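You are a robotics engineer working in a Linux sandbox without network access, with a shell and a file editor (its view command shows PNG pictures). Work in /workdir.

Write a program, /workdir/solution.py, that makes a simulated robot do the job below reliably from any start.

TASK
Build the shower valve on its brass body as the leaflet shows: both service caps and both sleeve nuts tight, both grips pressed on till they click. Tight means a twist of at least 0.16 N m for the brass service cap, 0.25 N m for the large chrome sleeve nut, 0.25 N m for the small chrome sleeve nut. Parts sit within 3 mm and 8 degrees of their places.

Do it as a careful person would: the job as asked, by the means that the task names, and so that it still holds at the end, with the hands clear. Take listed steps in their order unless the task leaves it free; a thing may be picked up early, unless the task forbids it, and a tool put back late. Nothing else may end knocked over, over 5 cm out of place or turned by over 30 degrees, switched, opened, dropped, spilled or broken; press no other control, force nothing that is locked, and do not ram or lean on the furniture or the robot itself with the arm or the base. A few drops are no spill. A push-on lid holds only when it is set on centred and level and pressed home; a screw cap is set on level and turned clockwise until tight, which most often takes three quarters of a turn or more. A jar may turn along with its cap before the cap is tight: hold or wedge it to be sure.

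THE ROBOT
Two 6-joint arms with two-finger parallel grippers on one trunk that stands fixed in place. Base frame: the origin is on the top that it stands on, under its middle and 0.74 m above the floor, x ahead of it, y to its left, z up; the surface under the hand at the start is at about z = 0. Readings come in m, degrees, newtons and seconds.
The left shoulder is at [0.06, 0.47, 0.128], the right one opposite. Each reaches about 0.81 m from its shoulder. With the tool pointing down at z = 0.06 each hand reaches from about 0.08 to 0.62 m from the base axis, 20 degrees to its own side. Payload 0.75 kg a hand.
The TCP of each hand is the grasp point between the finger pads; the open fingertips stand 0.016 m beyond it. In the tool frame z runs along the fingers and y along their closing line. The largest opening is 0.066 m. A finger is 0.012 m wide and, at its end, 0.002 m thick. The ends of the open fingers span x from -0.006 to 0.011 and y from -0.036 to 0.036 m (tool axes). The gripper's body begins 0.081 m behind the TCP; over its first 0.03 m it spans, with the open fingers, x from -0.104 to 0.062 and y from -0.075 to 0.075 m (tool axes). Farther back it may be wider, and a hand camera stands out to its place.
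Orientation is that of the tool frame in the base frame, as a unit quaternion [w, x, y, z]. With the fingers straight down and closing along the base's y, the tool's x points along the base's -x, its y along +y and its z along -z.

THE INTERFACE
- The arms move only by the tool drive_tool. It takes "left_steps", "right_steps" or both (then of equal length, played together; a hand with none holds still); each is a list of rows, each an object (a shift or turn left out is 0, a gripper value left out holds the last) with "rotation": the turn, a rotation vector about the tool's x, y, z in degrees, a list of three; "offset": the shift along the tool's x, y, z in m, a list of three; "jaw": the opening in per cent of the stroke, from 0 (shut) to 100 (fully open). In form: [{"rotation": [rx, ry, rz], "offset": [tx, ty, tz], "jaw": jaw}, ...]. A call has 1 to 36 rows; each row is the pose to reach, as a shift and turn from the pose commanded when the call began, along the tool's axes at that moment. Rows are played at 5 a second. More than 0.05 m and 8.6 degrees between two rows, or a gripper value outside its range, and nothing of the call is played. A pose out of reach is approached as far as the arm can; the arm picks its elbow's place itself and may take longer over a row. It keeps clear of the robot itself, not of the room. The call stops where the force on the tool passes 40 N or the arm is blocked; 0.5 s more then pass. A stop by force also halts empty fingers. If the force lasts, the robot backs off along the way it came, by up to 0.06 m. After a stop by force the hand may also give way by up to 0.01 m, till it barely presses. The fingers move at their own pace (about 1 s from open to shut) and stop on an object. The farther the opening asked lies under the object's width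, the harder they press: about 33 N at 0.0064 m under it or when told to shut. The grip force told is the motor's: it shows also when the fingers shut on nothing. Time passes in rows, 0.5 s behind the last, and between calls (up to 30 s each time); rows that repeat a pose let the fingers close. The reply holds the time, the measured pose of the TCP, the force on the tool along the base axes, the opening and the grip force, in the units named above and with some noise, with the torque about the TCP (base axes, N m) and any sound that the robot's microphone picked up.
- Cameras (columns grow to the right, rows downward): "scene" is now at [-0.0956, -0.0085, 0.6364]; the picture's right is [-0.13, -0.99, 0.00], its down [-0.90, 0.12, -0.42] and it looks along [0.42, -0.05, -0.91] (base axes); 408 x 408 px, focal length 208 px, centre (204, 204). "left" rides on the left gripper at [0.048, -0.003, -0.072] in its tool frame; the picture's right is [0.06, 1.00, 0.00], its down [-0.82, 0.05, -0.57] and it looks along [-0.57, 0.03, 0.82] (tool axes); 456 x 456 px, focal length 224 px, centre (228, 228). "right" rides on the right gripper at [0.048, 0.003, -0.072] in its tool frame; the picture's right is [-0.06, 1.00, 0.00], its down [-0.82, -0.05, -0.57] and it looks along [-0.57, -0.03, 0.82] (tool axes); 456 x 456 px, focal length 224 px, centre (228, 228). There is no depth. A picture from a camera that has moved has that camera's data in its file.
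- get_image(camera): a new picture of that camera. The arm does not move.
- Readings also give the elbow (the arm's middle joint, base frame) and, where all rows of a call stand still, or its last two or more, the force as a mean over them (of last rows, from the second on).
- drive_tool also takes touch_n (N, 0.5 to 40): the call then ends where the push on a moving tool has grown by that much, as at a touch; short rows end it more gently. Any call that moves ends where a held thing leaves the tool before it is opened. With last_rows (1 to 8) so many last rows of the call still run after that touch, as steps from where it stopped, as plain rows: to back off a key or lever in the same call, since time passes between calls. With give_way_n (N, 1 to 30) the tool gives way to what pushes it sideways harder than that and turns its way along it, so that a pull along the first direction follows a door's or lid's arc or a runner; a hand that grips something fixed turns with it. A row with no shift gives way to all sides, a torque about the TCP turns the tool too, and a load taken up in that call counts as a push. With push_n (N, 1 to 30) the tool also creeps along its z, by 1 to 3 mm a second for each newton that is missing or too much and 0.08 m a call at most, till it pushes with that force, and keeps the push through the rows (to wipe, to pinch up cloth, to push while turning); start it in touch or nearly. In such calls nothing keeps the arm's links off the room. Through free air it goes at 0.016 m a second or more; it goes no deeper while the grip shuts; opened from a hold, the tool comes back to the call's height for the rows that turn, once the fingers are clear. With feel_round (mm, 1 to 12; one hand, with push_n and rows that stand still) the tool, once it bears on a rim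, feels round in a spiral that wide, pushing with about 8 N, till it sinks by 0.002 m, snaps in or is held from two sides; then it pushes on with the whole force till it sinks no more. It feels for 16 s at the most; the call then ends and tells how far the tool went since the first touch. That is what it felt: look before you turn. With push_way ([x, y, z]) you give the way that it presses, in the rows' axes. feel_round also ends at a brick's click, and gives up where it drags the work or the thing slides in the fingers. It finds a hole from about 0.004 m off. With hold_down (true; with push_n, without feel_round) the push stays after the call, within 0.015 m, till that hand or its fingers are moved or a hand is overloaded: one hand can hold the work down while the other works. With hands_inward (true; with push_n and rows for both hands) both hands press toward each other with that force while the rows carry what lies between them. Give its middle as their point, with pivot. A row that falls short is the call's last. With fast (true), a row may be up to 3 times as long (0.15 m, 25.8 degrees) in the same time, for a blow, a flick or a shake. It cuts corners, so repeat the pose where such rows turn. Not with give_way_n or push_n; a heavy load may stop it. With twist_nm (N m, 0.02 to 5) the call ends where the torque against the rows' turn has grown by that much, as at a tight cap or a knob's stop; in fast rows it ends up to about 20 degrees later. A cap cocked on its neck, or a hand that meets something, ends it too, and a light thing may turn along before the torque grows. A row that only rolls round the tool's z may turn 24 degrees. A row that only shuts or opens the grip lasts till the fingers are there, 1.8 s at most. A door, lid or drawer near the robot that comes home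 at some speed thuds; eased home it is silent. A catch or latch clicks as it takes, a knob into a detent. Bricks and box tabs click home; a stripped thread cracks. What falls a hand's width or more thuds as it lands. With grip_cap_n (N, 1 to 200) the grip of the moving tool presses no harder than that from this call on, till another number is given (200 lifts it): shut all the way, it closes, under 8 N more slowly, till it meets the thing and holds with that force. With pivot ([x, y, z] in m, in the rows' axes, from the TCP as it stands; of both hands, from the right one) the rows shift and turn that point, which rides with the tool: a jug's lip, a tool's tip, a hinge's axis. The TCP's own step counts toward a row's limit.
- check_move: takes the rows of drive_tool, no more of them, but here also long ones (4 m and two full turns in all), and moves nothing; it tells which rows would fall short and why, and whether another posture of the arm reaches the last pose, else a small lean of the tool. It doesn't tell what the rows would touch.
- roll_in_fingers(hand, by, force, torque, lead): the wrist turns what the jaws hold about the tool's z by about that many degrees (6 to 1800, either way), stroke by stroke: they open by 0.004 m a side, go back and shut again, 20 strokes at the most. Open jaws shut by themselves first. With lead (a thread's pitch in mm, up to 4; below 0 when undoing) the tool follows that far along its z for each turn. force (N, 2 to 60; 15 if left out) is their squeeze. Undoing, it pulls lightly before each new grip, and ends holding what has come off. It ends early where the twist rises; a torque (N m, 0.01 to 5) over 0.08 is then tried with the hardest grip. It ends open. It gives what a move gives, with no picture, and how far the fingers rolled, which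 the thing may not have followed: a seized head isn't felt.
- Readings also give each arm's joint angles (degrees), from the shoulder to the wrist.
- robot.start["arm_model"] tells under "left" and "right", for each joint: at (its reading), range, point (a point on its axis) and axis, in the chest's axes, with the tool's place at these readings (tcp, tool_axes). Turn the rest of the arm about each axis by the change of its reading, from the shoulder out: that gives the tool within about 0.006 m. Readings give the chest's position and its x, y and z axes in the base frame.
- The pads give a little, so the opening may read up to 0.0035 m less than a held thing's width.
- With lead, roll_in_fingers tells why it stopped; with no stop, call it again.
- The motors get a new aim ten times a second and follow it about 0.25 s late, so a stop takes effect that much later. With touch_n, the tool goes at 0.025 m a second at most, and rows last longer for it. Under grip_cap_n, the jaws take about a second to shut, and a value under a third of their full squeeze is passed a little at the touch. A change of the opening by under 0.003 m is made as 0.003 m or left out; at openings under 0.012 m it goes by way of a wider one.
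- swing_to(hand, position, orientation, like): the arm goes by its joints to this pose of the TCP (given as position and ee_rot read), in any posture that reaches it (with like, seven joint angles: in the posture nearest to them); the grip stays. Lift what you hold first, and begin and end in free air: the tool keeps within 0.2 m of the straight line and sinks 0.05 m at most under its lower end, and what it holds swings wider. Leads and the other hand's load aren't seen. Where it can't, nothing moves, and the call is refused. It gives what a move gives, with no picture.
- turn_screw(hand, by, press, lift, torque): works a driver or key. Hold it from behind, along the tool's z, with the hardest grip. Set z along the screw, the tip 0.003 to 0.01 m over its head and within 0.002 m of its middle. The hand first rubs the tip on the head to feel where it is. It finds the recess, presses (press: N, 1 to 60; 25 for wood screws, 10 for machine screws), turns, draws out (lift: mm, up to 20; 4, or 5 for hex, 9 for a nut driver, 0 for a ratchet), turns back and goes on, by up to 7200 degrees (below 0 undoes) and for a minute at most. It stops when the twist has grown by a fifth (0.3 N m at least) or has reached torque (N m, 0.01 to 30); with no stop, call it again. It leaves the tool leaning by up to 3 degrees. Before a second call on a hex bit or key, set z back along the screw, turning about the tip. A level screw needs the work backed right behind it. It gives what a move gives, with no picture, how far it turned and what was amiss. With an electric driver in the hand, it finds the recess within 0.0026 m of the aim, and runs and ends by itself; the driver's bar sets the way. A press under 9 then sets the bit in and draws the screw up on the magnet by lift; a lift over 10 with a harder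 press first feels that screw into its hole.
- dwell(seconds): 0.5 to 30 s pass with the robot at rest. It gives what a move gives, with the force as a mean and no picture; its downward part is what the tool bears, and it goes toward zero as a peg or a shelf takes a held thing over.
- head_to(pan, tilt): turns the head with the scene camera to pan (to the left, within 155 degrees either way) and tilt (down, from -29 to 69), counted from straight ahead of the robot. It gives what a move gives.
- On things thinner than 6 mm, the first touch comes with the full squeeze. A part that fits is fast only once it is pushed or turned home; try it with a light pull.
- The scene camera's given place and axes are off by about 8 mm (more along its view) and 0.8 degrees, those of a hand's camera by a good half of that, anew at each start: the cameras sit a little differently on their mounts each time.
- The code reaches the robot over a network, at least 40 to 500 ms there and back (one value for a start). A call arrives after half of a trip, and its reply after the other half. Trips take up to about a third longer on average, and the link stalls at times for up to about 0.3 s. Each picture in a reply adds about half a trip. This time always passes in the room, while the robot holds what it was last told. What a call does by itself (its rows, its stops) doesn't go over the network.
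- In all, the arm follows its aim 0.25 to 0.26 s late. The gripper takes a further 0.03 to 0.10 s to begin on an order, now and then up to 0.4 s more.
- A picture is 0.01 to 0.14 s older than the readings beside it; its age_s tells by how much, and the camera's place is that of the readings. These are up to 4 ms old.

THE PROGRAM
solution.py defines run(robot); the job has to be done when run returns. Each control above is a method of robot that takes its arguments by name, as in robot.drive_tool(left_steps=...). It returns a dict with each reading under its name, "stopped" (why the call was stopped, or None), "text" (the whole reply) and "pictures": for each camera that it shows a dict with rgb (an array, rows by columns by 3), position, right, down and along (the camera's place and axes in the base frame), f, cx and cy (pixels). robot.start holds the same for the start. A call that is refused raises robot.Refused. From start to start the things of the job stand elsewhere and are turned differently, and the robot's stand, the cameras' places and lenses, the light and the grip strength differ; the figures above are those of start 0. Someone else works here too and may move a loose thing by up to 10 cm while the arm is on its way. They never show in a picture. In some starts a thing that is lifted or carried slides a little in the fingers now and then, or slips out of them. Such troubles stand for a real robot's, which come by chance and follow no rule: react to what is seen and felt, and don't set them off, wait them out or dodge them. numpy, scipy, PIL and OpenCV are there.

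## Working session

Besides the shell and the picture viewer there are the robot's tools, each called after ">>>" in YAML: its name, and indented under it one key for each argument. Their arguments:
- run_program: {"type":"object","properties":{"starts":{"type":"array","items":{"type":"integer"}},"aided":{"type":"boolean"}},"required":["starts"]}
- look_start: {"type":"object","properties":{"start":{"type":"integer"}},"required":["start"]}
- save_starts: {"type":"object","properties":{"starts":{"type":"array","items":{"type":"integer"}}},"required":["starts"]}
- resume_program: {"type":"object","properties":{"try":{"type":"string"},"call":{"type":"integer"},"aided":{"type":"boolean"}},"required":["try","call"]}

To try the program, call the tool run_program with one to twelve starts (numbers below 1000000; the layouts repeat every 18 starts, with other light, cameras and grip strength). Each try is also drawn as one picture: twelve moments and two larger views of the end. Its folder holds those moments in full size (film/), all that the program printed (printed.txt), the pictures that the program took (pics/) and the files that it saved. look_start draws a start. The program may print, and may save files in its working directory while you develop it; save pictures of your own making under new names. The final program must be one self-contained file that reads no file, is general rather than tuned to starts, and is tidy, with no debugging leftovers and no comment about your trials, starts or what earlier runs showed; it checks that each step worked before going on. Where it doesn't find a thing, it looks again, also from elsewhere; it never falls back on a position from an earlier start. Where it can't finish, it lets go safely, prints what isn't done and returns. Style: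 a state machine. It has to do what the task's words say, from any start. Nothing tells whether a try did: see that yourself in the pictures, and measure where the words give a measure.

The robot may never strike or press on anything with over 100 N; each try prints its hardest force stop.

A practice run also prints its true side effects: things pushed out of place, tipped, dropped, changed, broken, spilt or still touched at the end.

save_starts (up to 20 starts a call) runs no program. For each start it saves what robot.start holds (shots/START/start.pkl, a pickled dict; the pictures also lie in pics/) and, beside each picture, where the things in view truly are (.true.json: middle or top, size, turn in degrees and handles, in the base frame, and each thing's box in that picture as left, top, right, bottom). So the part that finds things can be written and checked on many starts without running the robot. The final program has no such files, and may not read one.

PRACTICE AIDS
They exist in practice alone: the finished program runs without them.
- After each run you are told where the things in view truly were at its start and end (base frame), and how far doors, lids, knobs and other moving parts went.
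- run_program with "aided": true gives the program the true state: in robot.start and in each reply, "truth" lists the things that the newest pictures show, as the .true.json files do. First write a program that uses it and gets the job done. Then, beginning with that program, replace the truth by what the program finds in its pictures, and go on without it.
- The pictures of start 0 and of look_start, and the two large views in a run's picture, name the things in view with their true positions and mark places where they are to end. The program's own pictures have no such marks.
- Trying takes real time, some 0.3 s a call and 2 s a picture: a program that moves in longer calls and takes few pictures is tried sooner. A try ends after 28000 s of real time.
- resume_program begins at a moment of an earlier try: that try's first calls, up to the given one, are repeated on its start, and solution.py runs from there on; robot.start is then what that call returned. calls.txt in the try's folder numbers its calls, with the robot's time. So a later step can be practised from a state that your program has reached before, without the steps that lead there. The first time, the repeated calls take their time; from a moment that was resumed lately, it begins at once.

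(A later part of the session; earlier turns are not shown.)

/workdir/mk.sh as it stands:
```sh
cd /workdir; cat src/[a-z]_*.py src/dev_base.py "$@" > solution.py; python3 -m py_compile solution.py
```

```bash
cd /workdir; cat src/i_job.py src/dev_base.py src/dev_job.py src/dev_drop.py
```

```text
# --------------------------------------------------------------------------
# The job as a state machine. Each state does its work and names the next.
# --------------------------------------------------------------------------

MAX_SETBACKS, MAX_SEARCHES, MAX_DETOURS = 25, 3, 30
LOOK_HEIGHT = TALLEST_LOOSE + 12 * MM
PAD = np.array([PAD_X, 0, 10 * MM])
GRASP_PLAY = np.array([4, 3, 2.5]) * MM
SEAT_PLAY = 3 * MM
SLIDING_FORCE = 10
FINGERTIPS = TIP_CORNERS.mean(0)


class Job(Cell):
    def __init__(self, robot):
        super().__init__(robot)
        self.steps = [(KINDS[name], port) for name, port in LEAFLET_STEPS]
        self.arm = self.part = self.grip = self.held = None
        self.disturbed = set()
        self.begin_step()

    def begin_step(self):
        self.setbacks = self.searches = self.detours = 0
        self.failures = Counter()
        self.last_place = self.placed = None
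        self.relay = self.felt = self.home = False
        self.turned = 0.0
        self.scene.least_gap = TIGHT_GAP

    @property
    def kind(self):
        return self.steps[0][0]

    @property
    def port(self):
        return self.steps[0][1]

    @property
    def handling(self):
        return HANDLING[self.kind.name]

    def run(self):
        state = self.survey
        while state is not None:
            try:
                state = state()
            except (Trouble, self.robot.Refused) as trouble:
                print(f"{state.__name__} ({self.kind.name if self.steps else 'end'}): {trouble}")
                self.setbacks += 1
                going_on = self.steps and self.setbacks <= MAX_SETBACKS and self.searches < MAX_SEARCHES
                state = self.recover if going_on else self.give_up

    def rise(self, height):
        """Takes the working hand straight up until its fingertips are at a height."""
        arm = self.active
        if above(arm.tool, height)[2, 3] > arm.tool[2, 3] + 2 * MM:
            arm.go(line(arm.tool, arm.lifted(arm.tool, height), 6 * MM))

    # ---- finding

    def survey(self):
        self.find_body()
        shots = [(arm, picture) for arm in self.arms for picture in [*self.calibrate(arm), *self.sweep(arm)]]
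        self.calibration.refine()
        scene, pictures = self.scene, [picture for _, picture in shots]
        scene.body = self.calibration.body
        for arm, picture in shots:
            arm.place_camera(picture)
        leaflet = locate_leaflet(pictures, scene.leaflet, (35 * MM, 35 * MM, 4 * DEG))
        scene.leaflet = scene.leaflet if leaflet is None else leaflet
        scene.take_in(pictures)
        self.arm = self.active
        return self.choose

    def wanted(self):
        return [part for part in self.scene.loose if part.kind is self.kind and part.belief > LIKELY]

    def choose(self):
        """Picks the part, the hand and the grip for the step."""
        plans = [(*plan_fetch(self.scene, part, self.port, self.failures), part) for part in self.wanted()]
        if not plans:
            return self.search
        _, arm, grip, self.relay, self.part = min(plans, key=lambda plan: min(plan[0], 999) - 100 * plan[4].belief)
        self.last_place = self.part.middle
        if not self.part.studied and (arm is None or self.kind in self.disturbed or not self.scene.on_mat(self.part)):
            self.study(self.part.middle)
            return self.choose
        if arm is None:
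            self.scene.least_gap = max(self.scene.least_gap - MM, -3 * MM)
            raise Trouble("no hand can take it")
        self.arm, self.grip = arm, grip
        return self.approach

    def search(self):
        """Looks for a part where it was last, and then everywhere."""
        if self.last_place is not None:
            self.study(self.last_place * [1, 1, 0])
        pictures = self.look_round(self.searches)
        while not self.wanted():
            picture = next(pictures, None)
            if picture is None:
                self.searches += 1
                doubtful = [part for part in self.scene.loose if part.kind is self.kind]
                self.last_place = doubtful[0].middle if doubtful else self.last_place
                raise Trouble("it was not found")
            self.scene.take_in([picture], self.kind)
        return self.choose

    def study(self, place):
        """Looks at a place from several sides, to learn what lies there and how."""
        self.detour()
        self.disturbed.add(self.kind)
        pictures = self.look_at(place)
        self.scene.take_in(pictures, self.kind)
        for part in self.scene.loose:
            if part.kind is self.kind and norm((part.middle - place)[:2]) < 50 * MM:
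                self.scene.refine(pictures, part)

    def detour(self):
        self.detours += 1
        if self.detours > MAX_DETOURS:
            raise Trouble("it has taken too many looks and moves")

    def confirm(self):
        """Looks at the chosen part from near and takes its place from that picture."""
        scene, picture = self.scene, self.look(self.arm)
        seen = examine(picture, self.part)
        scene.take_in([picture], None if seen and seen.score > SURE else self.kind)
        same = [part for part in scene.loose if part.repeats(seen or self.part)]
        if seen is None or seen.score < UNLIKE or not same:
            self.part.studied = False
            self.disturbed.add(self.kind)
            raise Trouble("it is not where it was")
        self.part = same[0]
        self.part.pose = seen.pose

    # ---- fetching

    def stance(self):
        tool = pick_stance(self.scene, self.arm, self.part, self.grip)[1]
        if tool is None:
            raise Trouble("there is no room to take it")
        return tool

    def approach(self):
        """Brings the hand over the part."""
        self.failures[self.grip] += 1
        self.travel(self.arm, self.arm.lifted(self.stance(), max(LOOK_HEIGHT, self.part.top + HOVER_GAP)))
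        self.confirm()
        return self.grasp

    def grasp(self):
        arm, grip, tool = self.arm, self.grip, self.stance()
        hover, middle = above(tool, self.part.top + HOVER_GAP), self.part.middle
        arm.jaw = grip.opening
        arm.go(eased([arm.tool] + arm.path(arm.tool, hover)))
        arm.creep(hover, tool, legs=4)
        self.confirm()
        tool[:3, 3] += self.part.middle - middle
        miss = apply(inverse(arm.tool) @ tool, PAD) - PAD
        if (np.abs(miss) > GRASP_PLAY).any():
            self.failures[grip.opening] += 1
            raise Trouble(f"the fingers are {norm(miss) / MM:.0f} mm off")
        arm.set_jaw(0)
        if not grip.holds(arm):
            raise Trouble("the fingers did not close on it")
        self.scene.remove(self.part)
        offset = difference(inverse(arm.tool) @ tool, pose()) * [1, 0, 1, 0, 1, 0]
        self.held = Part(self.kind, nudged(pose(), offset) @ inverse(grip.tool))
        self.failures[grip] -= 1
        self.rise(max(self.part.top, self.part.top - self.part.bottom + self.scene.floor(middle)) + HOVER_GAP)
        return self.put_down if self.relay else self.carry

    def put_down(self):
        """Puts the held part on the mat, as nearly upright as the grip allows, to take it anew."""
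        arm, held, put = self.arm, self.held, self.grip.put
        tool = plan_relay(self.scene, arm, held, self.grip, self.port)
        if tool is None:
            raise Trouble("there is no room to put it down")
        self.travel(arm, arm.lifted(tool, LOOK_HEIGHT + put.middle[2]), held)
        start, end = raised(tool, 25 * MM), raised(tool, 7 * MM)
        arm.go(eased([arm.tool] + arm.path(arm.tool, start)))
        arm.creep(start, end, held.middle)
        descent = Descent(arm, end, held.middle)
        descent.sink(put.middle[2] - 8 * MM, LIGHT_FORCE)
        self.let_go(descent)
        axis = (arm.tool @ held.pose)[:3, 2]
        frame = pose(descent.place * [1, 1, 0], rot_z(np.arctan2(axis[1], axis[0])))
        part = Part(self.kind, frame @ self.kind.resting(self.kind.tilts[put.way]))
        self.scene.add(part)
        self.rise(put.top + HOVER_GAP)
        self.detour()
        return self.choose

    def let_go(self, descent):
        descent.ease()
        self.arm.set_jaw(self.grip.opening)
        self.held = None

    def carry(self):
        """Brings the held part over its port."""
        tool = port_stance(self.scene, self.arm, self.port, self.grip, self.held)[1]
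        if tool is None:
            self.failures[self.grip] += 1
            return self.put_down
        self.travel(self.arm, raised(tool, stack_top(self.scene, self.port) + 16 * MM - self.handling.rest), self.held)
        return self.set_on

    # ---- fitting

    def sight_port(self):
        """A picture, and the port's pose in it as the working arm reckons poses."""
        picture = self.look(self.arm)
        return picture, self.arm.tool @ picture.mount @ inverse(picture.camera) @ self.scene.port(self.port)

    def clicked(self):
        return self.handling.clicks and "snap" in self.arm.heard

    def set_on(self):
        """Lowers the held part into or onto its port and presses it in as far as it goes."""
        arm, handling, foot = self.arm, self.handling, self.held.pose[:3, 3]
        port = self.sight_port()[1]
        start, end = (carrying(arm.tool, self.held, raised(port, height))
                      for height in (stack_top(self.scene, self.port) + 16 * MM, handling.touch + 4.5 * MM))
        self.placed = Part(self.kind, raised(self.scene.port(self.port), handling.safe))
        arm.heard, self.turned = "", 0.0
        arm.creep(start, end, foot, legs=5)
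        descent = Descent(arm, end, foot)
        descent.enter(handling.entered)
        descent.sink(handling.rest - 8 * MM, handling.push_force, self.clicked)
        if not self.grip.holds(arm):
            raise Trouble("it left the fingers")
        if descent.height > handling.safe:
            raise Trouble("it caught on the rim")
        self.felt = True
        self.home = self.clicked() or handling.push_force < SLIDING_FORCE and descent.height < handling.seat + SEAT_PLAY
        self.placed.pose[2, 3] = min(max(descent.height, handling.rest) + 4 * MM, handling.safe)
        self.let_go(descent)
        self.rise(self.placed.top + HOVER_GAP)
        return self.inspect

    def inspect(self):
        """Checks in a picture, and if in doubt in several, that the part is on its port."""
        def shows(picture):
            heights = np.arange(self.handling.seat - 2 * MM, self.handling.touch, 2 * MM)
            return self.scene.shows_on_port(picture, self.port, self.kind, heights)

        if shows(self.look(self.active)) < LIKELY:
            scores = sorted(shows(picture) for picture in self.look_at(self.placed.middle))
            if np.mean(scores[-2:] or [0]) < (-UNLIKE if self.felt else LIKELY):
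                self.last_place, self.placed = self.placed.middle, None
                print(f"{self.kind.name}: it is not on its port")
                return self.search
        if self.handling.torque:
            return self.tighten
        return self.next_step if self.home else self.press

    def come_onto(self, tool, opening, point):
        """Brings the empty hand down into a pose on the placed part. Gives that pose, corrected by sight."""
        arm, top = self.arm, max(self.placed.top, stack_top(self.scene, self.port)) + HOVER_GAP
        self.travel(arm, arm.lifted(tool, top), jaw=opening)
        tool = nudged(tool, np.r_[(self.sight_port()[1] - self.scene.port(self.port))[:3, 3], 0, 0, 0])
        arm.creep(above(tool, top), tool, point, legs=5)
        return tool

    def press(self):
        """Presses the placed part home with the fingertips."""
        handling, part = self.handling, self.placed
        tips = part.pose @ pose((handling.push_height + 3 * MM) * UP, rot_y(np.pi))
        tools = [frame @ pose(-FINGERTIPS) for frame in all_round(tips)]
        _, tool, self.arm = min(((*best_stance(self.scene, arm, tools, handling.push_opening, part.top + HOVER_GAP, [self.port]), arm)
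                                 for arm in self.arms), key=lambda stance: stance[0])
        if tool is None:
            raise Trouble("there is no room to press it")
        self.arm.heard = ""
        descent = Descent(self.arm, self.come_onto(tool, handling.push_opening, FINGERTIPS), FINGERTIPS)
        seated = handling.seat + handling.push_height

        def firmly_seated():
            return descent.height < seated + MM and descent.force > SLIDING_FORCE

        descent.sink(seated - 8 * MM, handling.push_force + 3, self.clicked if handling.clicks else firmly_seated, FIRM_READING)
        proud = descent.height - seated
        descent.ease()
        self.rise(part.top + HOVER_GAP)
        if not (self.clicked() if handling.clicks else abs(proud) < SEAT_PLAY):
            raise Trouble(f"it is not home, and stands {proud / MM:.1f} mm above its seat")
        self.home = True
        return self.inspect

    def tighten(self):
        """Screws the placed cap or nut down until it is tight."""
        handling = self.handling
        height = handling.rest - Screwing.lead(self.turned) + handling.tip + FINGERTIP
        place = self.placed.pose[:3, 3] * [1, 1, 0] + height * UP
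        arm = self.arm = min(self.arms, key=lambda arm: arm.radius(place))
        tool = self.come_onto(arm.facing(place, -ROLL_LIMIT), min(handling.width + 2 * FINGER_GAP, FULL_OPENING), np.zeros(3))
        screwing = Screwing(arm, tool[:3, 3], handling, self.turned)
        try:
            twist = screwing.tighten()
        finally:
            self.turned = screwing.turned
        self.rise(self.placed.top + HOVER_GAP)
        print(f"{self.kind.name}: tight with {twist:.2f} N m after {self.turned / DEG:.0f} degrees")
        return self.next_step

    def next_step(self):
        self.placed.pose[2, 3] = self.handling.seat
        self.scene.stacks[self.port].append(self.placed)
        self.scene.unfitted[self.kind] -= 1
        self.steps.pop(0)
        self.begin_step()
        return self.choose if self.steps else self.finish

    def finish(self):
        self.park()
        print("The valve is built.")

    # ---- setbacks

    def recover(self):
        """Gets the hand clear and goes on from where the part is now."""
        arm, self.felt = self.active, False
        if self.arm is None:
            return self.survey
        holding = self.held is not None and self.grip.holds(self.arm)
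        lost = self.held is not None and not holding
        if lost:
            self.last_place, self.held = self.arm.tool[:3, 3], None
            port = raised(self.scene.port(self.port), self.handling.safe)
            if norm((port[:3, 3] - self.last_place)[:2]) < 25 * MM:
                self.placed = Part(self.kind, port)
        if arm is not None:
            if not holding and arm.jaw == 0:
                arm.set_jaw(min(max(self.grip.opening, arm.opening + FINGER_GAP), FULL_OPENING))
            self.rise(LOOK_HEIGHT if self.placed is None else self.placed.top + HOVER_GAP + holding * self.handling.tip)
        if holding:
            relay, self.placed = self.relay or self.placed is not None, None
            return self.put_down if relay else self.carry
        if self.placed is None:
            return self.search if lost else self.choose
        self.failures[self.placed] += 1
        return self.inspect if self.failures[self.placed] < 3 else self.take_off

    def take_off(self):
        """Counts a part that will not go home as loose again, so that it is fetched anew."""
        part, self.placed, self.home = self.placed, None, False
        part.studied = True
        self.scene.add(part)
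        return self.choose

    def give_up(self):
        """Puts down what is held, clears the hands and tells what is not done."""
        with suppress(Trouble, self.robot.Refused):
            if self.held is not None and self.grip.holds(self.arm):
                self.put_down()
        with suppress(Trouble, self.robot.Refused):
            if self.held is not None:
                descent = Descent(self.arm, self.arm.tool, self.held.middle)
                descent.sink(0, LIGHT_FORCE)
                self.let_go(descent)
            if self.active is not None:
                self.rise(LOOK_HEIGHT + 60 * MM)
            self.park()
        print("Not done:", ", ".join(f"{kind.name} ({port} port)" for kind, port in self.steps) or "clearing the hands")


def run(robot):
    Job(robot).run()

import pickle, time, io, os
np.set_printoptions(precision=2,suppress=True,linewidth=200)
LOG=[]; MOVES=[]
G=globals()
class P(pickle.Pickler):
    def persistent_id(self,o):
        if o is G.get('ROBOT'): return 'ROBOT'
        if isinstance(o,type) and G.get(o.__name__) is o and o.__module__==__name__: return 'class:'+o.__name__
        for table in ('KINDS','PORTS'):
            for k,v in G.get(table,{}).items():
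                if v is o: return table+':'+k
        if callable(o) and getattr(o,'__name__','')=='<lambda>': return 'none:'
class U(pickle.Unpickler):
    def persistent_load(self,p):
        if p=='ROBOT': return G.get('ROBOT')
        a,b=p.split(':'); return None if a=='none' else G[b] if a=='class' else G[a][b]
def dump(o,path):
    with open(path,'wb') as f: P(f).dump(o)
def load(path):
    with open(path,'rb') as f: return U(f).load()
def small(pic):
    return dict({k:v for k,v in pic.__dict__.items() if k in('level','tint','size','focal','centre','camera','joints','opening','mount')},rgb=np.clip(pic.rgb,0,255).round().astype(np.uint8))
def big(d):
    p=Picture.__new__(Picture); p.__dict__.update(d); p.rgb=d['rgb'].astype(np.float32)
    if 'level' not in d: p.level=float(np.median(p.rgb[is_mat(p.rgb)][:,2]))
    if 'mount' in d: p.fingers=finger_mask(p,2)
    return p
def keep(arm,pic,tag,**kw):
    LOG.append(dict(side=arm.side,tag=tag,pic=small(pic),truth=getattr(pic,'truth',None),t=getattr(pic,'t',None),**kw))
NAME={"mesh strainer":"strainer","green check valve":"check valve","brass service cap":"service cap","large chrome sleeve nut":"large nut","small chrome sleeve nut":"small nut","red stop ring":"stop ring"}
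def kind_of(t): return KINDS.get(NAME.get(t['name'],t['name']))
class Spy:
    def __init__(s,r): s.r=r; s.start=r.start; s.Refused=r.Refused; s.truth=r.start.get('truth'); s.t=r.start.get('time_s',0); s.n=0
    def __getattr__(s,n):
        def f(**k):
            a=getattr(s.r,n)(**k); s.n+=1
            if a.get('truth'): s.truth=a['truth']
            s.t=a.get('time_s',s.t)
            return a
        return f
_look=Arm.look
def look(self):
    p=_look(self); p.truth=ROBOT.truth; p.t=ROBOT.t; return p
Arm.look=look
_follow=Arm.follow
def follow(self,poses,force=0.0,**o):
    r=_follow(self,poses,force,**o); a=self.reply
    MOVES.append(dict(side=self.side,goal=self.joints_for(poses[-1]),cmd=solve_joints(self.command,self.shoulder),q=self.joints,way=self.lead,trim=self.trim.copy(),target=poses[-1],push=np.ravel(force)[-1],F=a.get(self.side+'_mean force',a[self.side+'_force']),T=a[self.side+'_torque'],stopped=r,t=a['time_s'],opts=o,n=len(poses),tool=self.tool,opening=self.opening))
    if 'out of reach' in a['text']: print('SHORT',ROBOT.t,a['text'].split('as the arm can')[1][:110])
    if r and 'torque grew' not in r: print('STOP',ROBOT.t,r[:70])
    return r
Arm.follow=follow
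# dev hooks: log every state, picture and move; snapshot at each state for resume
EVENTS=[]
def note(*a):
    EVENTS.append(' '.join([f'{ROBOT.t:.0f}s #{ROBOT.n}']+[f'{x:.2f}' if isinstance(x,float) else str(x) for x in a]))
_clook=Cell.look
def clook(self,arm,*a,**k):
    p=_clook(self,arm,*a,**k); j=self
    keep(arm,p,G.get('STATE'),model=arm.tool@arm.mount,kind=j.steps and j.kind.name,port=j.steps and j.port,held=j.held and j.held.pose.copy(),part=j.part and j.part.pose.copy(),body=j.scene.body,n=ROBOT.n,stack=[(q.kind.name,q.pose.copy()) for q in j.scene.stacks[j.port]] if j.steps else [])
    if G.get('STATE') not in('survey','approach') and p.truth and j.steps:
        c=[t for t in p.truth if kind_of(t) is j.kind]
        if c:
            t=min(c,key=lambda t:norm(np.array(t['centre'])-arm.tool[:3,3])); W=pose(np.r_[np.round((j.scene.body[:2,3]-[0.005,0])/0.05)*0.05+[0.005,0],0])@inverse(j.scene.body)@p.camera@inverse(p.mount)
            note('   truth',t['centre'],'tilt',t['tilt'],'foot',t['foot_top_z'][0]*1000,'yaw',t['yaw'],*(['inhand',((apply(inverse(W),t['centre'])-j.held.middle)/MM).round(1),'tilt %.1f'%(np.arccos(min(1,(W@j.held.pose)[2,2]))/DEG)] if j.held else []))
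    return p
Cell.look=clook
_move=Descent.move
def move(self,poses):
    f=self.force; r=_move(self,poses); o=apply(self.tool,self.point); d=(self.place-o)/MM; a=self.arm; s=(self.aim-o)/MM
    note(f'      F{f:.0f} z{self.height/MM:.1f} xy{d[0]:.1f},{d[1]:.1f} aim{s[0]:.1f},{s[1]:.1f},{self.aim[2]/MM:.1f} read{a.reply[a.side+"_force"]}',r or '',a.heard); return r
Descent.move=move
_roll=Screwing.roll_to
def roll_to(self,end,step,force,**o):
    r=_roll(self,end,step,force,**o); a=self.arm; note(f'      roll{self.roll/DEG:.1f} aim{self.aim/DEG:.1f} T{self.twist:.2f} op{a.opening/MM:.1f} miss',((a.tool[:3,3]-self.place)/MM).round(1),'STOP' if r else '',a.heard); return r
Screwing.roll_to=roll_to
def wrap(name):
    f=getattr(Job,name)
    def g(self):
        G['STATE']=name
        if name!='survey': os.makedirs('snap',exist_ok=True); dump(self,f'snap/{ROBOT.n}.pkl')
        note(name,self.steps and self.kind.name,self.arm and self.arm.side,*([f'tilt {np.arctan2(self.grip.tool[0,2],-self.grip.tool[2,2])/DEG:.0f} w{self.grip.width/MM:.0f} way {self.part.way}->{self.grip.put.way} at {(self.part.middle/MM).round()} b{self.part.belief:.2f} r {self.arm.radius(self.part.middle):.2f} relay {self.relay}'] if name=='approach' else []))
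        try: return f(self)
        except Trouble as e: note('!!',e); raise
    g.__name__=name; setattr(Job,name,g)
for name in 'survey choose approach grasp carry set_on inspect tighten press next_step recover search put_down give_up finish take_off'.split(): wrap(name)
def run(robot):
    G['ROBOT']=Spy(robot); t0=time.process_time(); job=None
    try:
        if G.get('RESUME'):
            path,state=RESUME; job=load(path); ROBOT.n=int(os.path.basename(path)[:-4]); job.robot=ROBOT
            job.survey=getattr(job,state)
        else: job=Job(ROBOT)
        job.run()
    finally:
        print('left',len(job.steps),'t',ROBOT.t,'calls',ROBOT.n,'pics',len(LOG),'cpu',round(time.process_time()-t0))
        open('events.txt','w').write('\n'.join(EVENTS)+'\n'); dump(dict(log=LOG,moves=MOVES,body=job.scene.body),'log.pkl')
# dev: lets go of the part in mid-carry on some steps, to practise the recovery
import random
SEED=int(os.getcwd().split('start')[-1].split('_')[0]) if 'start' in os.getcwd() else 0
RND=random.Random(SEED); DROPPED=set()
_travel=Cell.travel
def travel(self,arm,end,load=None,jaw=FULL_OPENING):
    i=13-len(self.steps)
    if load is not None and (i+SEED)%EVERY==0 and i not in DROPPED:
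        DROPPED.add(i); arm.trim[:]=0
        poses=self.scene.route(arm,end,arm.opening,load)
        far=[k for k,p in enumerate(poses) if min(norm((p[:3,3]-self.scene.port(n)[:3,3])[:2]) for n in PORTS)>0.06 and k>=2] or [1]
        k=RND.choice(far); real=ROBOT.drive_tool
        def drive(**kw):
            for row in kw[arm.side+'_steps'][k:]: row['jaw']=min(100,100*(arm.opening+0.02)/FULL_OPENING)
            return real(**kw)
        ROBOT.drive_tool=drive
        tilt=turn(np.array([RND.uniform(-1,1),RND.uniform(-1,1),0])*14*DEG)
        ps=[pose(p[:3,3],turn(turn_vector(tilt)*min(1,n/3))@p[:3,:3]) for n,p in enumerate(poses[:k+3])]
        try: arm.follow([p if arm.reaches(p) else q for p,q in zip(ps,poses)])
        finally: del ROBOT.drive_tool
        arm.set_jaw(0); note('FORCED DROP',self.kind.name,(arm.tool[:3,3]/MM).round())
        raise Trouble('forced drop')
    return _travel(self,arm,end,load,jaw)
Cell.travel=travel
EVERY=3
```

```bash
cd /workdir; cat src/b_board.py; cat t7.py; nproc
```

```text
# --------------------------------------------------------------------------
# Pictures and the valve body in them. The body's frame lies on the table
# under the thermostat port, x toward the flow port and y toward HOT.
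# --------------------------------------------------------------------------

BOARD_X = (-45 * MM, 140 * MM)
BOARD_Y = 115 * MM
BOARD_TOP = 12 * MM
BOARD_BEVEL = 1.1 * MM
LABEL_X = (-38.7 * MM, -23 * MM)
LABEL_Y = (50.2 * MM, 89.7 * MM)
MAT_TINT = np.array([0.735, 0.855, 1.0])
BOARD_EDGE, HOT_EDGE, COLD_EDGE, BORE_EDGE = range(4)
EDGE_CHANNELS = np.array([[1, 0, -1], [1, -1, 0], [-1, 0, 1], [-0.5, -0.5, 0]])


class Port:
    """A threaded socket on the body: its place, the edge of its bore and its outer radius."""

    def __init__(self, x, y, edge_height, bore, outer):
        self.place = np.array([x, y, 0.0]) * MM
        self.edge_height = edge_height * MM
        self.bore = bore * MM
        self.outer = outer * MM


PORTS = {
    "hot": Port(0, 70, 60.4, 8.15, 11.6),
    "cold": Port(0, -70, 60.4, 8.15, 11.6),
    "thermostat": Port(0, 0, 70.1, 15.9, 20.8),
    "flow": Port(84.8, 0, 66.6, 12.55, 16.6),
}


class Picture:
    """A picture, white-balanced on the blue mat, and the pose of its camera."""

    def __init__(self, data, tint=None):
        raw = np.asarray(data["rgb"], np.float32)
        colours = raw[::3, ::3].reshape(-1, 3)
        red, blue = colours[:, 0], colours[:, 2]
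        mat = colours[(blue > 45) & (blue < 200) & (red < 0.94 * blue) & (red > 0.5 * blue)]
        if len(mat) > 1500 or tint is None:
            tint = np.median(mat / mat[:, 2:], 0) if len(mat) else MAT_TINT
        self.tint = tint
        self.rgb = raw * (MAT_TINT / tint * tint[1] / MAT_TINT[1]).astype(np.float32)
        self.level = float(np.median(mat[:, 1]) / MAT_TINT[1]) if len(mat) > 300 else 110.0
        self.size = np.array(raw.shape[1::-1])
        self.focal = data["f"]
        self.centre = np.array([data["cx"], data["cy"]]) - 0.5
        axes = np.stack([data["right"], data["down"], data["along"]], 1)
        self.camera = pose(data["position"], Rotation.from_matrix(axes).as_matrix())
        self.fingers = np.zeros(raw.shape[:2], bool)

    @cached_property
    def classes(self):
        return likeness(self.rgb, self.level)

    def project(self, points, camera=None):
        camera = self.camera if camera is None else camera
        local = (points - camera[:3, 3]) @ camera[:3, :3]
        return self.centre + self.focal * local[..., :2] / np.maximum(local[..., 2:], 1e-4)

    def rays(self, pixels):
        flat = (np.asarray(pixels, float) - self.centre) / self.focal
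        return flat @ self.camera[:3, :2].T + self.camera[:3, 2]

    def scale(self, point):
        """Pixels to the metre at a point."""
        return self.focal / norm(point - self.camera[:3, 3])

    def shows(self, pixels, margin=3):
        return ((pixels > margin) & (pixels < self.size - 1 - margin)).all(-1)


def sample(image, pixels):
    """Interpolated values at a two-dimensional array of pixel positions."""
    pixels = np.clip(pixels, -9, 9999).astype(np.float32)
    return cv2.remap(image, pixels[..., 0], pixels[..., 1], cv2.INTER_LINEAR)


def is_wood(colour):
    red, green, blue = np.moveaxis(colour + 3, -1, 0)
    return (red > 1.25 * blue) & (red < 3.3 * blue) & (red < 1.7 * green) & (red > 35)


def is_warm(colour):
    red, green, blue = np.moveaxis(colour + 3, -1, 0)
    return (red > 1.25 * blue) & (red < 1.9 * green) & (red > 40)


def is_mat(colour):
    red, green, blue = np.moveaxis(colour + 3, -1, 0)
    return (blue > 1.08 * red) & (blue > 25) & (blue > green)


class EdgeSearch:
    """Colour profiles across expected edges, in half-pixel steps from inside to outside."""

    def __init__(self, image, pixels, normals, reach):
        self.pixels, self.normals = pixels, normals
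        steps = np.arange(-reach - 3, reach + 3.01, 0.5)
        along = normals[:, None, ::-1] * [1, -1]
        across = pixels[:, None] + steps[None, :, None] * normals[:, None]
        self.profile = sum(sample(image, across + k * along) for k in (-1, 0, 1)) / 3
        self.steps = steps[6:-6]
        self.inside, self.outside = self.profile[:, 2:-10], self.profile[:, 10:-2]
        p = self.profile
        self.drop = (p[:, 4:-8] + p[:, 5:-7] - p[:, 7:-5] - p[:, 8:-4]) / 2

    def best(self, strength, allowed):
        """The strongest allowed edge of each profile: its pixel position and strength."""
        peak = np.zeros(strength.shape, bool)
        peak[:, 1:-1] = (strength[:, 1:-1] >= strength[:, :-2]) & (strength[:, 1:-1] > strength[:, 2:])
        score = np.where(allowed & peak, strength, 0)
        row, i = np.arange(len(score)), np.clip(score.argmax(1), 1, score.shape[1] - 2)
        before, top, after = strength[row, i - 1], strength[row, i], strength[row, i + 1]
        shift = np.clip((before - after) / np.minimum(before - 2 * top + after, -1e-6), -1, 1)
        return self.pixels + (self.steps[i] + 0.25 * shift)[:, None] * self.normals, score[row, i]


def image_normals(picture, camera, points, tangents, outward):
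    """Pixel positions of points on edges, and the edges' outward normals in the picture."""
    pixels = picture.project(points, camera)
    along = unit(picture.project(points + 1e-4 * tangents, camera) - pixels)
    normals = along[:, ::-1] * [1, -1]
    side = ((picture.project(points + 1e-4 * outward, camera) - pixels) * normals).sum(1)
    return pixels, normals * np.where(side < 0, -1, 1)[:, None]


def robust_fit(misses, prior_offset, prior_sigma, scale, noise):
    """Gauss-Newton on pixel misses with a prior. Gives the change and the misses' information."""
    size = len(prior_sigma)
    value, jacobian = slopes(misses, size)
    stiffness = np.diag(1 / np.asarray(prior_sigma) ** 2)
    change = np.zeros(size)
    for width in (4 * scale, 2 * scale, scale, scale, scale):
        weight = 1 / (1 + ((value + jacobian @ change) / width) ** 2) / noise ** 2
        information = jacobian.T @ (jacobian * weight[:, None])
        change = -np.linalg.solve(information + stiffness, jacobian.T @ (value * weight) + stiffness @ prior_offset)
    return change, information


def rectangle_edges(xs, ys, height, kind, counts, inset):
    rows = []
    for axis, count in enumerate(counts):
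        ends = (ys, xs)[axis]
        for sign, level in zip((-1, 1), (xs, ys)[axis]):
            side = np.zeros((count, 7))
            side[:, axis], side[:, 2], side[:, 3 + axis], side[:, 6] = level, height, sign, kind
            side[:, 1 - axis] = np.linspace(ends[0] + inset, ends[1] - inset, count)
            rows.append(side)
    return np.vstack(rows)


def body_edges(eye, open_ports):
    """Points on the body's edges as seen from eye: position, outward direction and kind."""
    board = rectangle_edges(BOARD_X, (-BOARD_Y, BOARD_Y), BOARD_TOP - BOARD_BEVEL, BOARD_EDGE, (50, 44), 7 * MM)
    board[((eye - board[:, :3]) * board[:, 3:6]).sum(1) > 0, 2] = BOARD_BEVEL
    edges = [board,
             rectangle_edges(LABEL_X, LABEL_Y, BOARD_TOP, HOT_EDGE, (12, 6), 3 * MM),
             rectangle_edges(LABEL_X, (-LABEL_Y[1], -LABEL_Y[0]), BOARD_TOP, COLD_EDGE, (12, 6), 3 * MM)]
    ring = circle(20)
    for port in (PORTS[name] for name in open_ports):
        edges.append(np.c_[port.place + port.edge_height * UP + port.bore * ring, ring, np.full(20, BORE_EDGE)])
    return np.vstack(edges)


def track_body(picture, camera, sigma, reaches, open_ports=()):
    """Refines a camera's pose in the body's frame. Gives it, its information and the count of edges."""
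    start, information, count = camera, np.zeros((6, 6)), 0
    for reach in reaches:
        edges = body_edges(camera[:3, 3], open_ports if reach <= 3 else ())
        points, outward, kind = edges[:, :3], edges[:, 3:6], edges[:, 6:].astype(int)
        pixels, normals = image_normals(picture, camera, points, np.cross(UP, outward), outward)
        search = EdgeSearch(picture.rgb, pixels, normals, reach)
        inside, outside = search.inside + 3, search.outside
        allowed = np.select(
            [kind == BOARD_EDGE, kind == HOT_EDGE, kind == COLD_EDGE],
            [is_wood(inside) & is_mat(outside),
             (inside[..., 0] > 1.8 * inside[..., 1]) & is_wood(outside),
             (inside[..., 2] > 1.2 * inside[..., 0]) & is_wood(outside)],
            is_warm(outside) & (inside[..., 0] > 1.3 * inside[..., 2]) & (inside[..., 1] < 0.7 * outside[..., 1]))
        found, strength = search.best((search.drop * EDGE_CHANNELS[kind]).sum(2), allowed)
        good = (strength > 8) & picture.shows(found)
        if good.sum() < 12:
            return start, np.zeros((6, 6)), 0

        def misses(change):
            return ((picture.project(points[good], nudged(camera, change)) - found[good]) * normals[good]).sum(1)

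        change, information = robust_fit(misses, difference(camera, start), sigma, max(0.3, reach / 8), 0.5)
        count = int((np.abs(misses(change)) < 0.5).sum())
        camera = nudged(camera, change)
    return camera, information, count


def best_footprint(picture, evidence, height, inside, xs, ys, yaws, extent):
    """The table pose of a shape, given by inside(points, growth), that the evidence fits best."""
    cell = 2 * MM
    half = int(extent / cell)
    table = grid(np.arange(xs[0] - half * cell, xs[1] + half * cell, cell),
                 np.arange(ys[0] - half * cell, ys[1] + half * cell, cell), height)
    top_view = sample(evidence.astype(np.float32), picture.project(table))
    local = grid(np.arange(-half, half + 1) * cell, np.arange(-half, half + 1) * cell)
    results = []
    for yaw in yaws:
        turned = local @ rot_z(yaw)
        template = (2.0 * inside(turned, 0) - inside(turned, 15 * MM)).astype(np.float32)
        score = cv2.matchTemplate(top_view, template, cv2.TM_CCORR) / np.abs(template).sum()
        i, j = np.unravel_index(score.argmax(), score.shape)
        results.append((score[i, j], pose(table[i + half, j + half] * [1, 1, 0], rot_z(yaw))))
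    return max(results, key=lambda result: result[0])


def locate_board(picture, near=None):
    """The body's rough pose from the wood and brass in a picture, or None."""
    def inside(points, growth):
        x, y = points[..., 0], points[..., 1]
        return (x > BOARD_X[0] - growth) & (x < BOARD_X[1] + growth) & (np.abs(y) < BOARD_Y + growth)

    xs, ys, yaws = (0.1, 0.45), (-0.3, 0.3), np.arange(-30, 31, 3) * DEG
    if near is not None:
        xs, ys = near[:2, 3:] + [-0.07, 0.07]
        yaws = np.arctan2(near[1, 0], near[0, 0]) + np.arange(-10, 11, 2) * DEG
    evidence = 1.0 * is_warm(picture.rgb) - is_mat(picture.rgb)
    score, body = best_footprint(picture, evidence, BOARD_TOP, inside, xs, ys, yaws, 0.23)
    return body if score > 0.4 else None


LEAFLET_HALF_WIDTH = 0.21
LEAFLET_DEPTH = 0.195
LEAFLET_HEIGHT = 0.265
LEAFLET_SLOPE = 1.58


def locate_leaflet(pictures, near, spread):
    """The pose of the middle of the leaflet's lower edge, within spread (x, y, yaw) of a pose; or None."""
    along, up = np.linspace(-1, 1, 29) * LEAFLET_HALF_WIDTH, np.linspace(0.008, 0.07, 8)
    rim = [[0.005, y, 0.008] for y in along] + [[z / LEAFLET_SLOPE, s * 0.204, z] for z in up for s in (-1, 1)]
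    beside = [[-0.008, y, 0] for y in along] + [[z / LEAFLET_SLOPE, s * 0.224, z] for z in up for s in (-1, 1)]
    xs, ys, yaws = (np.arange(-width, width, step) for width, step in zip(spread, (3 * MM, 5 * MM, 1.5 * DEG)))
    places = apply(near, grid(xs, ys)).reshape(-1, 1, 3)
    turns = [near[:3, :3] @ rot_z(yaw) for yaw in yaws]
    scores = np.zeros((len(turns), len(places)))
    for picture in pictures:
        mat = is_mat(picture.rgb)
        paper = ~mat & (picture.rgb.min(2) > 0.95 * picture.level)
        evidence = np.where(picture.fingers, 0, 1.0 * paper - mat).astype(np.float32)
        for score, turned in zip(scores, turns):
            for sign, points in ((1, rim), (-1, beside)):
                score += sign * sample(evidence, picture.project(places + np.array(points) @ turned.T)).mean(1)
    i, j = np.unravel_index(scores.argmax(), scores.shape)
    return pose(places[j, 0], turns[i]) if scores[i, j] > 0.9 else None


# --------------------------------------------------------------------------
# The fingers in a hand camera's picture.
# --------------------------------------------------------------------------

FULL_OPENING = 66 * MM
FINGERTIP = 16 * MM
FINGER_OUTLINE = np.array([[13.87, 13.26, -9], [9.4, 0.2, 16.36], [-0.72, 0.02, 16.0], [-9.91, 2.56, -9]]) * MM
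FINGER_HULL = np.array([[9.8, 0, 16.6], [-1.2, 0, 16.3], [9.8, 2.5, 16.6], [14.5, 14, -9], [-10.5, 2, -9],
                        [22, 35, -50], [24, 48, -58], [-34, 6, -75], [-20, 70, -75]]) * MM


def finger_mask(picture, growth):
    """The pixels that the fingers cover, and those up to growth pixels from them."""
    mask = np.zeros(picture.rgb.shape[:2], np.uint8)
    for side in (-1, 1):
        pixels = picture.project((FINGER_HULL + [0, picture.opening / 2, 0]) * [1, side, 1], picture.mount)
        cv2.fillConvexPoly(mask, cv2.convexHull(pixels.round().astype(np.int32)), 1)
    return cv2.dilate(mask, np.ones((2 * growth + 1,) * 2)) > 0


def behind_fingers(picture, points, pixels):
    """Which points the fingers hide; they hide nothing that lies between them."""
    column, row = np.moveaxis(np.clip(pixels.round().astype(int), 0, picture.size - 1), -1, 0)
    aside = np.abs(apply(picture.mount @ inverse(picture.camera), points)[..., 1]) - picture.opening / 2
    return picture.fingers[row, column] & (aside > -1.5 * MM)


def finger_edges(opening):
    """Points on the outline of both fingertips in the tool's frame, with tangents and outward directions."""
    points, tangents, outward = [], [], []
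    for side in (-1, 1):
        corners = (FINGER_OUTLINE + [0, opening / 2, 0]) * [1, side, 1]
        for i, first, last, count, out in ((0, 0, 0.9, 14, 1), (1, 0.2, 0.8, 6, 0), (2, 0.1, 1, 14, 0)):
            step = corners[i + 1] - corners[i]
            points.append(corners[i] + step * np.linspace(first, last, count)[:, None])
            tangents.append(np.tile(unit(step), (count, 1)))
            outward.append(np.tile([1.0, 0, 0] if out else [0, -side, 0.0], (count, 1)))
    return np.vstack(points), np.vstack(tangents), np.vstack(outward)


def measure_fingers(pictures, mount):
    """The camera's pose in the tool's frame from the open fingers, with its information, or None."""
    picture = pictures[0]
    bright = np.percentile([p.rgb.max(2) for p in pictures], 75, axis=0).astype(np.float32)
    points, tangents, outward = finger_edges(FULL_OPENING)
    normals = image_normals(picture, mount, points, tangents, outward)[1]
    clipped = cv2.GaussianBlur(np.minimum(bright, 80), (0, 0), 1.5)
    span = np.arange(-16, 16.1, 1.0) * MM
    shifts = np.vstack([grid(span, span, z).reshape(-1, 3) for z in span[::4]])
    pixels = picture.project(points - shifts[:, None], mount)
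    contrast = (sample(clipped, pixels + 2.5 * normals) - sample(clipped, pixels - 2.5 * normals)).mean(1)
    camera = nudged(mount, np.r_[shifts[contrast.argmax()], 0, 0, 0])
    for reach in (5, 3, 2):
        search = EdgeSearch(bright, *image_normals(picture, camera, points, tangents, outward), reach)
        found, strength = search.best(-search.drop, search.inside < 55)
        good = strength > 12
        if good.sum() < 35:
            return None

        def misses(change):
            return ((picture.project(points, nudged(camera, change)) - found) * search.normals).sum(1)[good]

        change, information = robust_fit(misses, difference(camera, mount), [0.01] * 3 + [DEG] * 3, 0.4, 0.6)
        camera = nudged(camera, change)
    return camera, information

exec(open('/workdir/lib.py').read())
import re
L=pickle.load(open('layouts.pkl','rb'))
for n in range(18):
    r=FakeRobot(n); arms=[Arm(r,'left'),Arm(r,'right')]; sc=Scene(arms)
    pic=Picture(r.start['pictures']['scene']); b=locate_board(pic)
    if b is None: print(n,'no board'); continue
    sc.body=b
    for t in L[n]:
        k=kind_of(t); c=np.array(t['centre'])*[1,1,0]
        if k: sc.loose.append(Part(k,pose(c)))
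        elif 'holder' in t['name']: sc.holder=pose(c,rot_z(t['yaw']*DEG))
        else: sc.leaflet=pose(c,rot_z((t['yaw']+90)*DEG))@pose([-0.097,0,0])
    out=[]; t0=time.time()
    for name,port in LEAFLET_STEPS:
        c=[p for p in sc.loose if p.kind.name==name]
        if c:
            plans=[(plan_fetch(sc,p,port,Counter()),p) for p in c]; (cost,arm,grip,relay),p=min(plans,key=lambda x:x[0][0])
            out.append(f'{name[:2]}{name.split()[-1][0]}:'+(f'{arm.side[0]}{np.degrees(np.arctan2(grip.tool[0,2],-grip.tool[2,2])):.0f}/{cost:.0f}{"R" if relay else ""}' if arm else 'NONE'))
            sc.loose.remove(p)
        sc.stacks[port].append(Part(KINDS[name],raised(sc.port(port),HANDLING[name].seat)))
    print(n,b[:2,3],' '.join(out),f'{time.time()-t0:.0f}s')
2
```

```bash
cd /workdir; sh mk.sh src/dev_job.py src/dev_drop.py; time python3 t7.py; ls runs | tail -12; for d in runs/027_*; do echo $d $(tail -1 $d/printed.txt); done
```

```text
0 [0.26 0.  ] sts:l0/16 sts:r16/26 chv:l0/13 sec:l0/13 sec:l16/32 thc:r0/20 flc:r16/23 lan:r0/17 smn:l16/30 str:l0/20 teg:r8/19 flg:r16/25 12s
1 [0.29 0.05] sts:l0/12 sts:l8/23 chv:l0/12 chv:l8/24 sec:l0/10 sec:l8/26 thc:r24/32 flc:l16/28 lan:r16/34 smn:l8/21 str:l0/13 teg:r24/32 flg:r24/41 12s
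2 [0.25 0.  ] sts:l0/12 sts:l16/29 chv:l0/12 sec:l0/11 sec:l16/30 thc:l8/23 flc:r16/23 lan:r0/19 smn:r16/25 str:l0/17 teg:r8/20 flg:r16/24 10s
3 [0.31 0.06] sts:l0/11 sts:l8/23 chv:l0/13 chv:l16/26 sec:l0/12 sec:l16/27 thc:r24/32 flc:r32/42 lan:r24/30 smn:r0/40R str:l0/15 teg:r24/33 flg:r0/43R 10s
4 [0.33 0.04] sts:l0/17 sts:r32/42 chv:l0/12 chv:r16/28 sec:l0/13 sec:l16/30 thc:r24/35 flc:r32/40 lan:r24/31 smn:r32/43 str:l8/21 teg:r24/33 flg:l24/34 13s
5 [ 0.19 -0.01] chv:l0/13 chv:l16/27 sec:l0/11 sec:l16/27 thc:l8/21 flc:l8/23 lan:r0/13 smn:r0/18 str:l0/13 teg:r0/15 flg:r8/19 11s
6 [0.26 0.1 ] sts:l0/11 sts:l0/14 chv:l0/11 sec:l0/10 sec:l0/15 thc:r0/32R flc:r0/34R lan:r0/32R smn:r-8/41R str:l16/32 teg:r0/33R flg:r0/31R 10s
7 [0.32 0.05] sts:l0/13 chv:l0/12 sec:l0/13 sec:l16/26 thc:r24/32 flc:r32/41 lan:r24/32 smn:r24/42 teg:r24/33 flg:r32/45 8s
8 [0.3  0.14] sts:l0/10 sts:l0/14 chv:l8/19 chv:l8/22 sec:l0/10 sec:l0/14 thc:r0/32R flc:r0/32R lan:l8/23 smn:l24/35 str:l0/12 teg:l32/36 flg:r0/33R 10s
9 [0.29 0.03] sts:l0/11 sts:l16/25 chv:l0/12 sec:l0/12 sec:l16/27 thc:r16/26 flc:l32/40 lan:r16/27 smn:r24/39 str:l0/16 teg:r-16/31 flg:r24/38 10s
10 [ 0.25 -0.1 ] sts:l8/23 sts:l0/32R chv:l8/24 sec:l8/22 sec:r16/25 thc:r0/12 flc:r0/14 lan:r0/11 smn:r0/12 str:l0/33R teg:r16/27 flg:r0/11 11s
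11 [0.32 0.05] sts:l0/14 chv:l16/28 sec:l0/13 sec:l16/28 thc:r24/31 flc:r32/43 lan:r24/33 smn:r32/44 str:l0/16 teg:l0/23 flg:r0/44R 9s
12 [ 0.29 -0.05] sts:l0/17 sts:r-16/36 sec:l0/17 sec:l0/34R thc:r0/12 flc:r8/21 lan:r0/14 smn:r8/36 str:l24/30 teg:r0/13 flg:r8/20 11s
13 [ 0.2  -0.04] sts:l8/25 chv:l0/14 sec:l0/11 sec:l0/32R thc:r0/13 flc:r0/13 lan:r0/12 smn:r0/12 str:l8/23 teg:r0/15 flg:r0/15 9s
14 [ 0.26 -0.01] sts:l0/13 sts:l24/31 chv:l0/15 sec:l0/15 sec:l-24/44 thc:r0/16 flc:r8/24 lan:r0/15 smn:r8/24 str:l-8/24 teg:r0/18 flg:r16/25 11s
15 [0.26 0.01] sts:l0/12 sts:r8/21 chv:l0/12 sec:l0/12 sec:l16/30 thc:r8/19 flc:r16/27 lan:r8/21 smn:r16/25 str:l0/19 teg:r8/20 flg:r16/27 10s
16 [0.3  0.05] sts:l0/13 chv:l0/12 chv:l16/25 sec:l0/11 sec:l16/27 thc:l8/23 flc:r32/40 lan:r24/30 smn:r0/42R str:l0/12 teg:r24/31 flg:r0/41R 10s
17 [ 0.3  -0.05] sts:l0/19 sts:r24/47 chv:l0/20 sec:l0/18 sec:l0/33R thc:r0/12 flc:r8/21 lan:r0/14 smn:r8/20 str:r0/17 teg:r0/14 flg:r8/22 12s
026_start7
026_start8
026_start9
027_start100
027_start101
027_start102
027_start103
027_start104
027_start105
027_start106
027_start107
027_start108
runs/027_start100 left 10 t 464.2 calls 257 pics 42 cpu 45
runs/027_start101 left 0 t 2445.8 calls 1074 pics 177 cpu 141
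runs/027_start102 left 0 t 1763.9 calls 953 pics 144 cpu 114
runs/027_start103 left 8 t 1243.3 calls 595 pics 138 cpu 109
runs/027_start104 left 0 t 1907.9 calls 919 pics 135 cpu 102
runs/027_start105 left 0 t 2182.7 calls 1078 pics 172 cpu 109
runs/027_start106 left 0 t 2694.4 calls 1202 pics 244 cpu 194
runs/027_start107 left 0 t 2003.5 calls 995 pics 170 cpu 139
runs/027_start108 left 0 t 2247.5 calls 1098 pics 184 cpu 138
real	3m11.259s
user	3m11.156s
sys	0m0.180s
```

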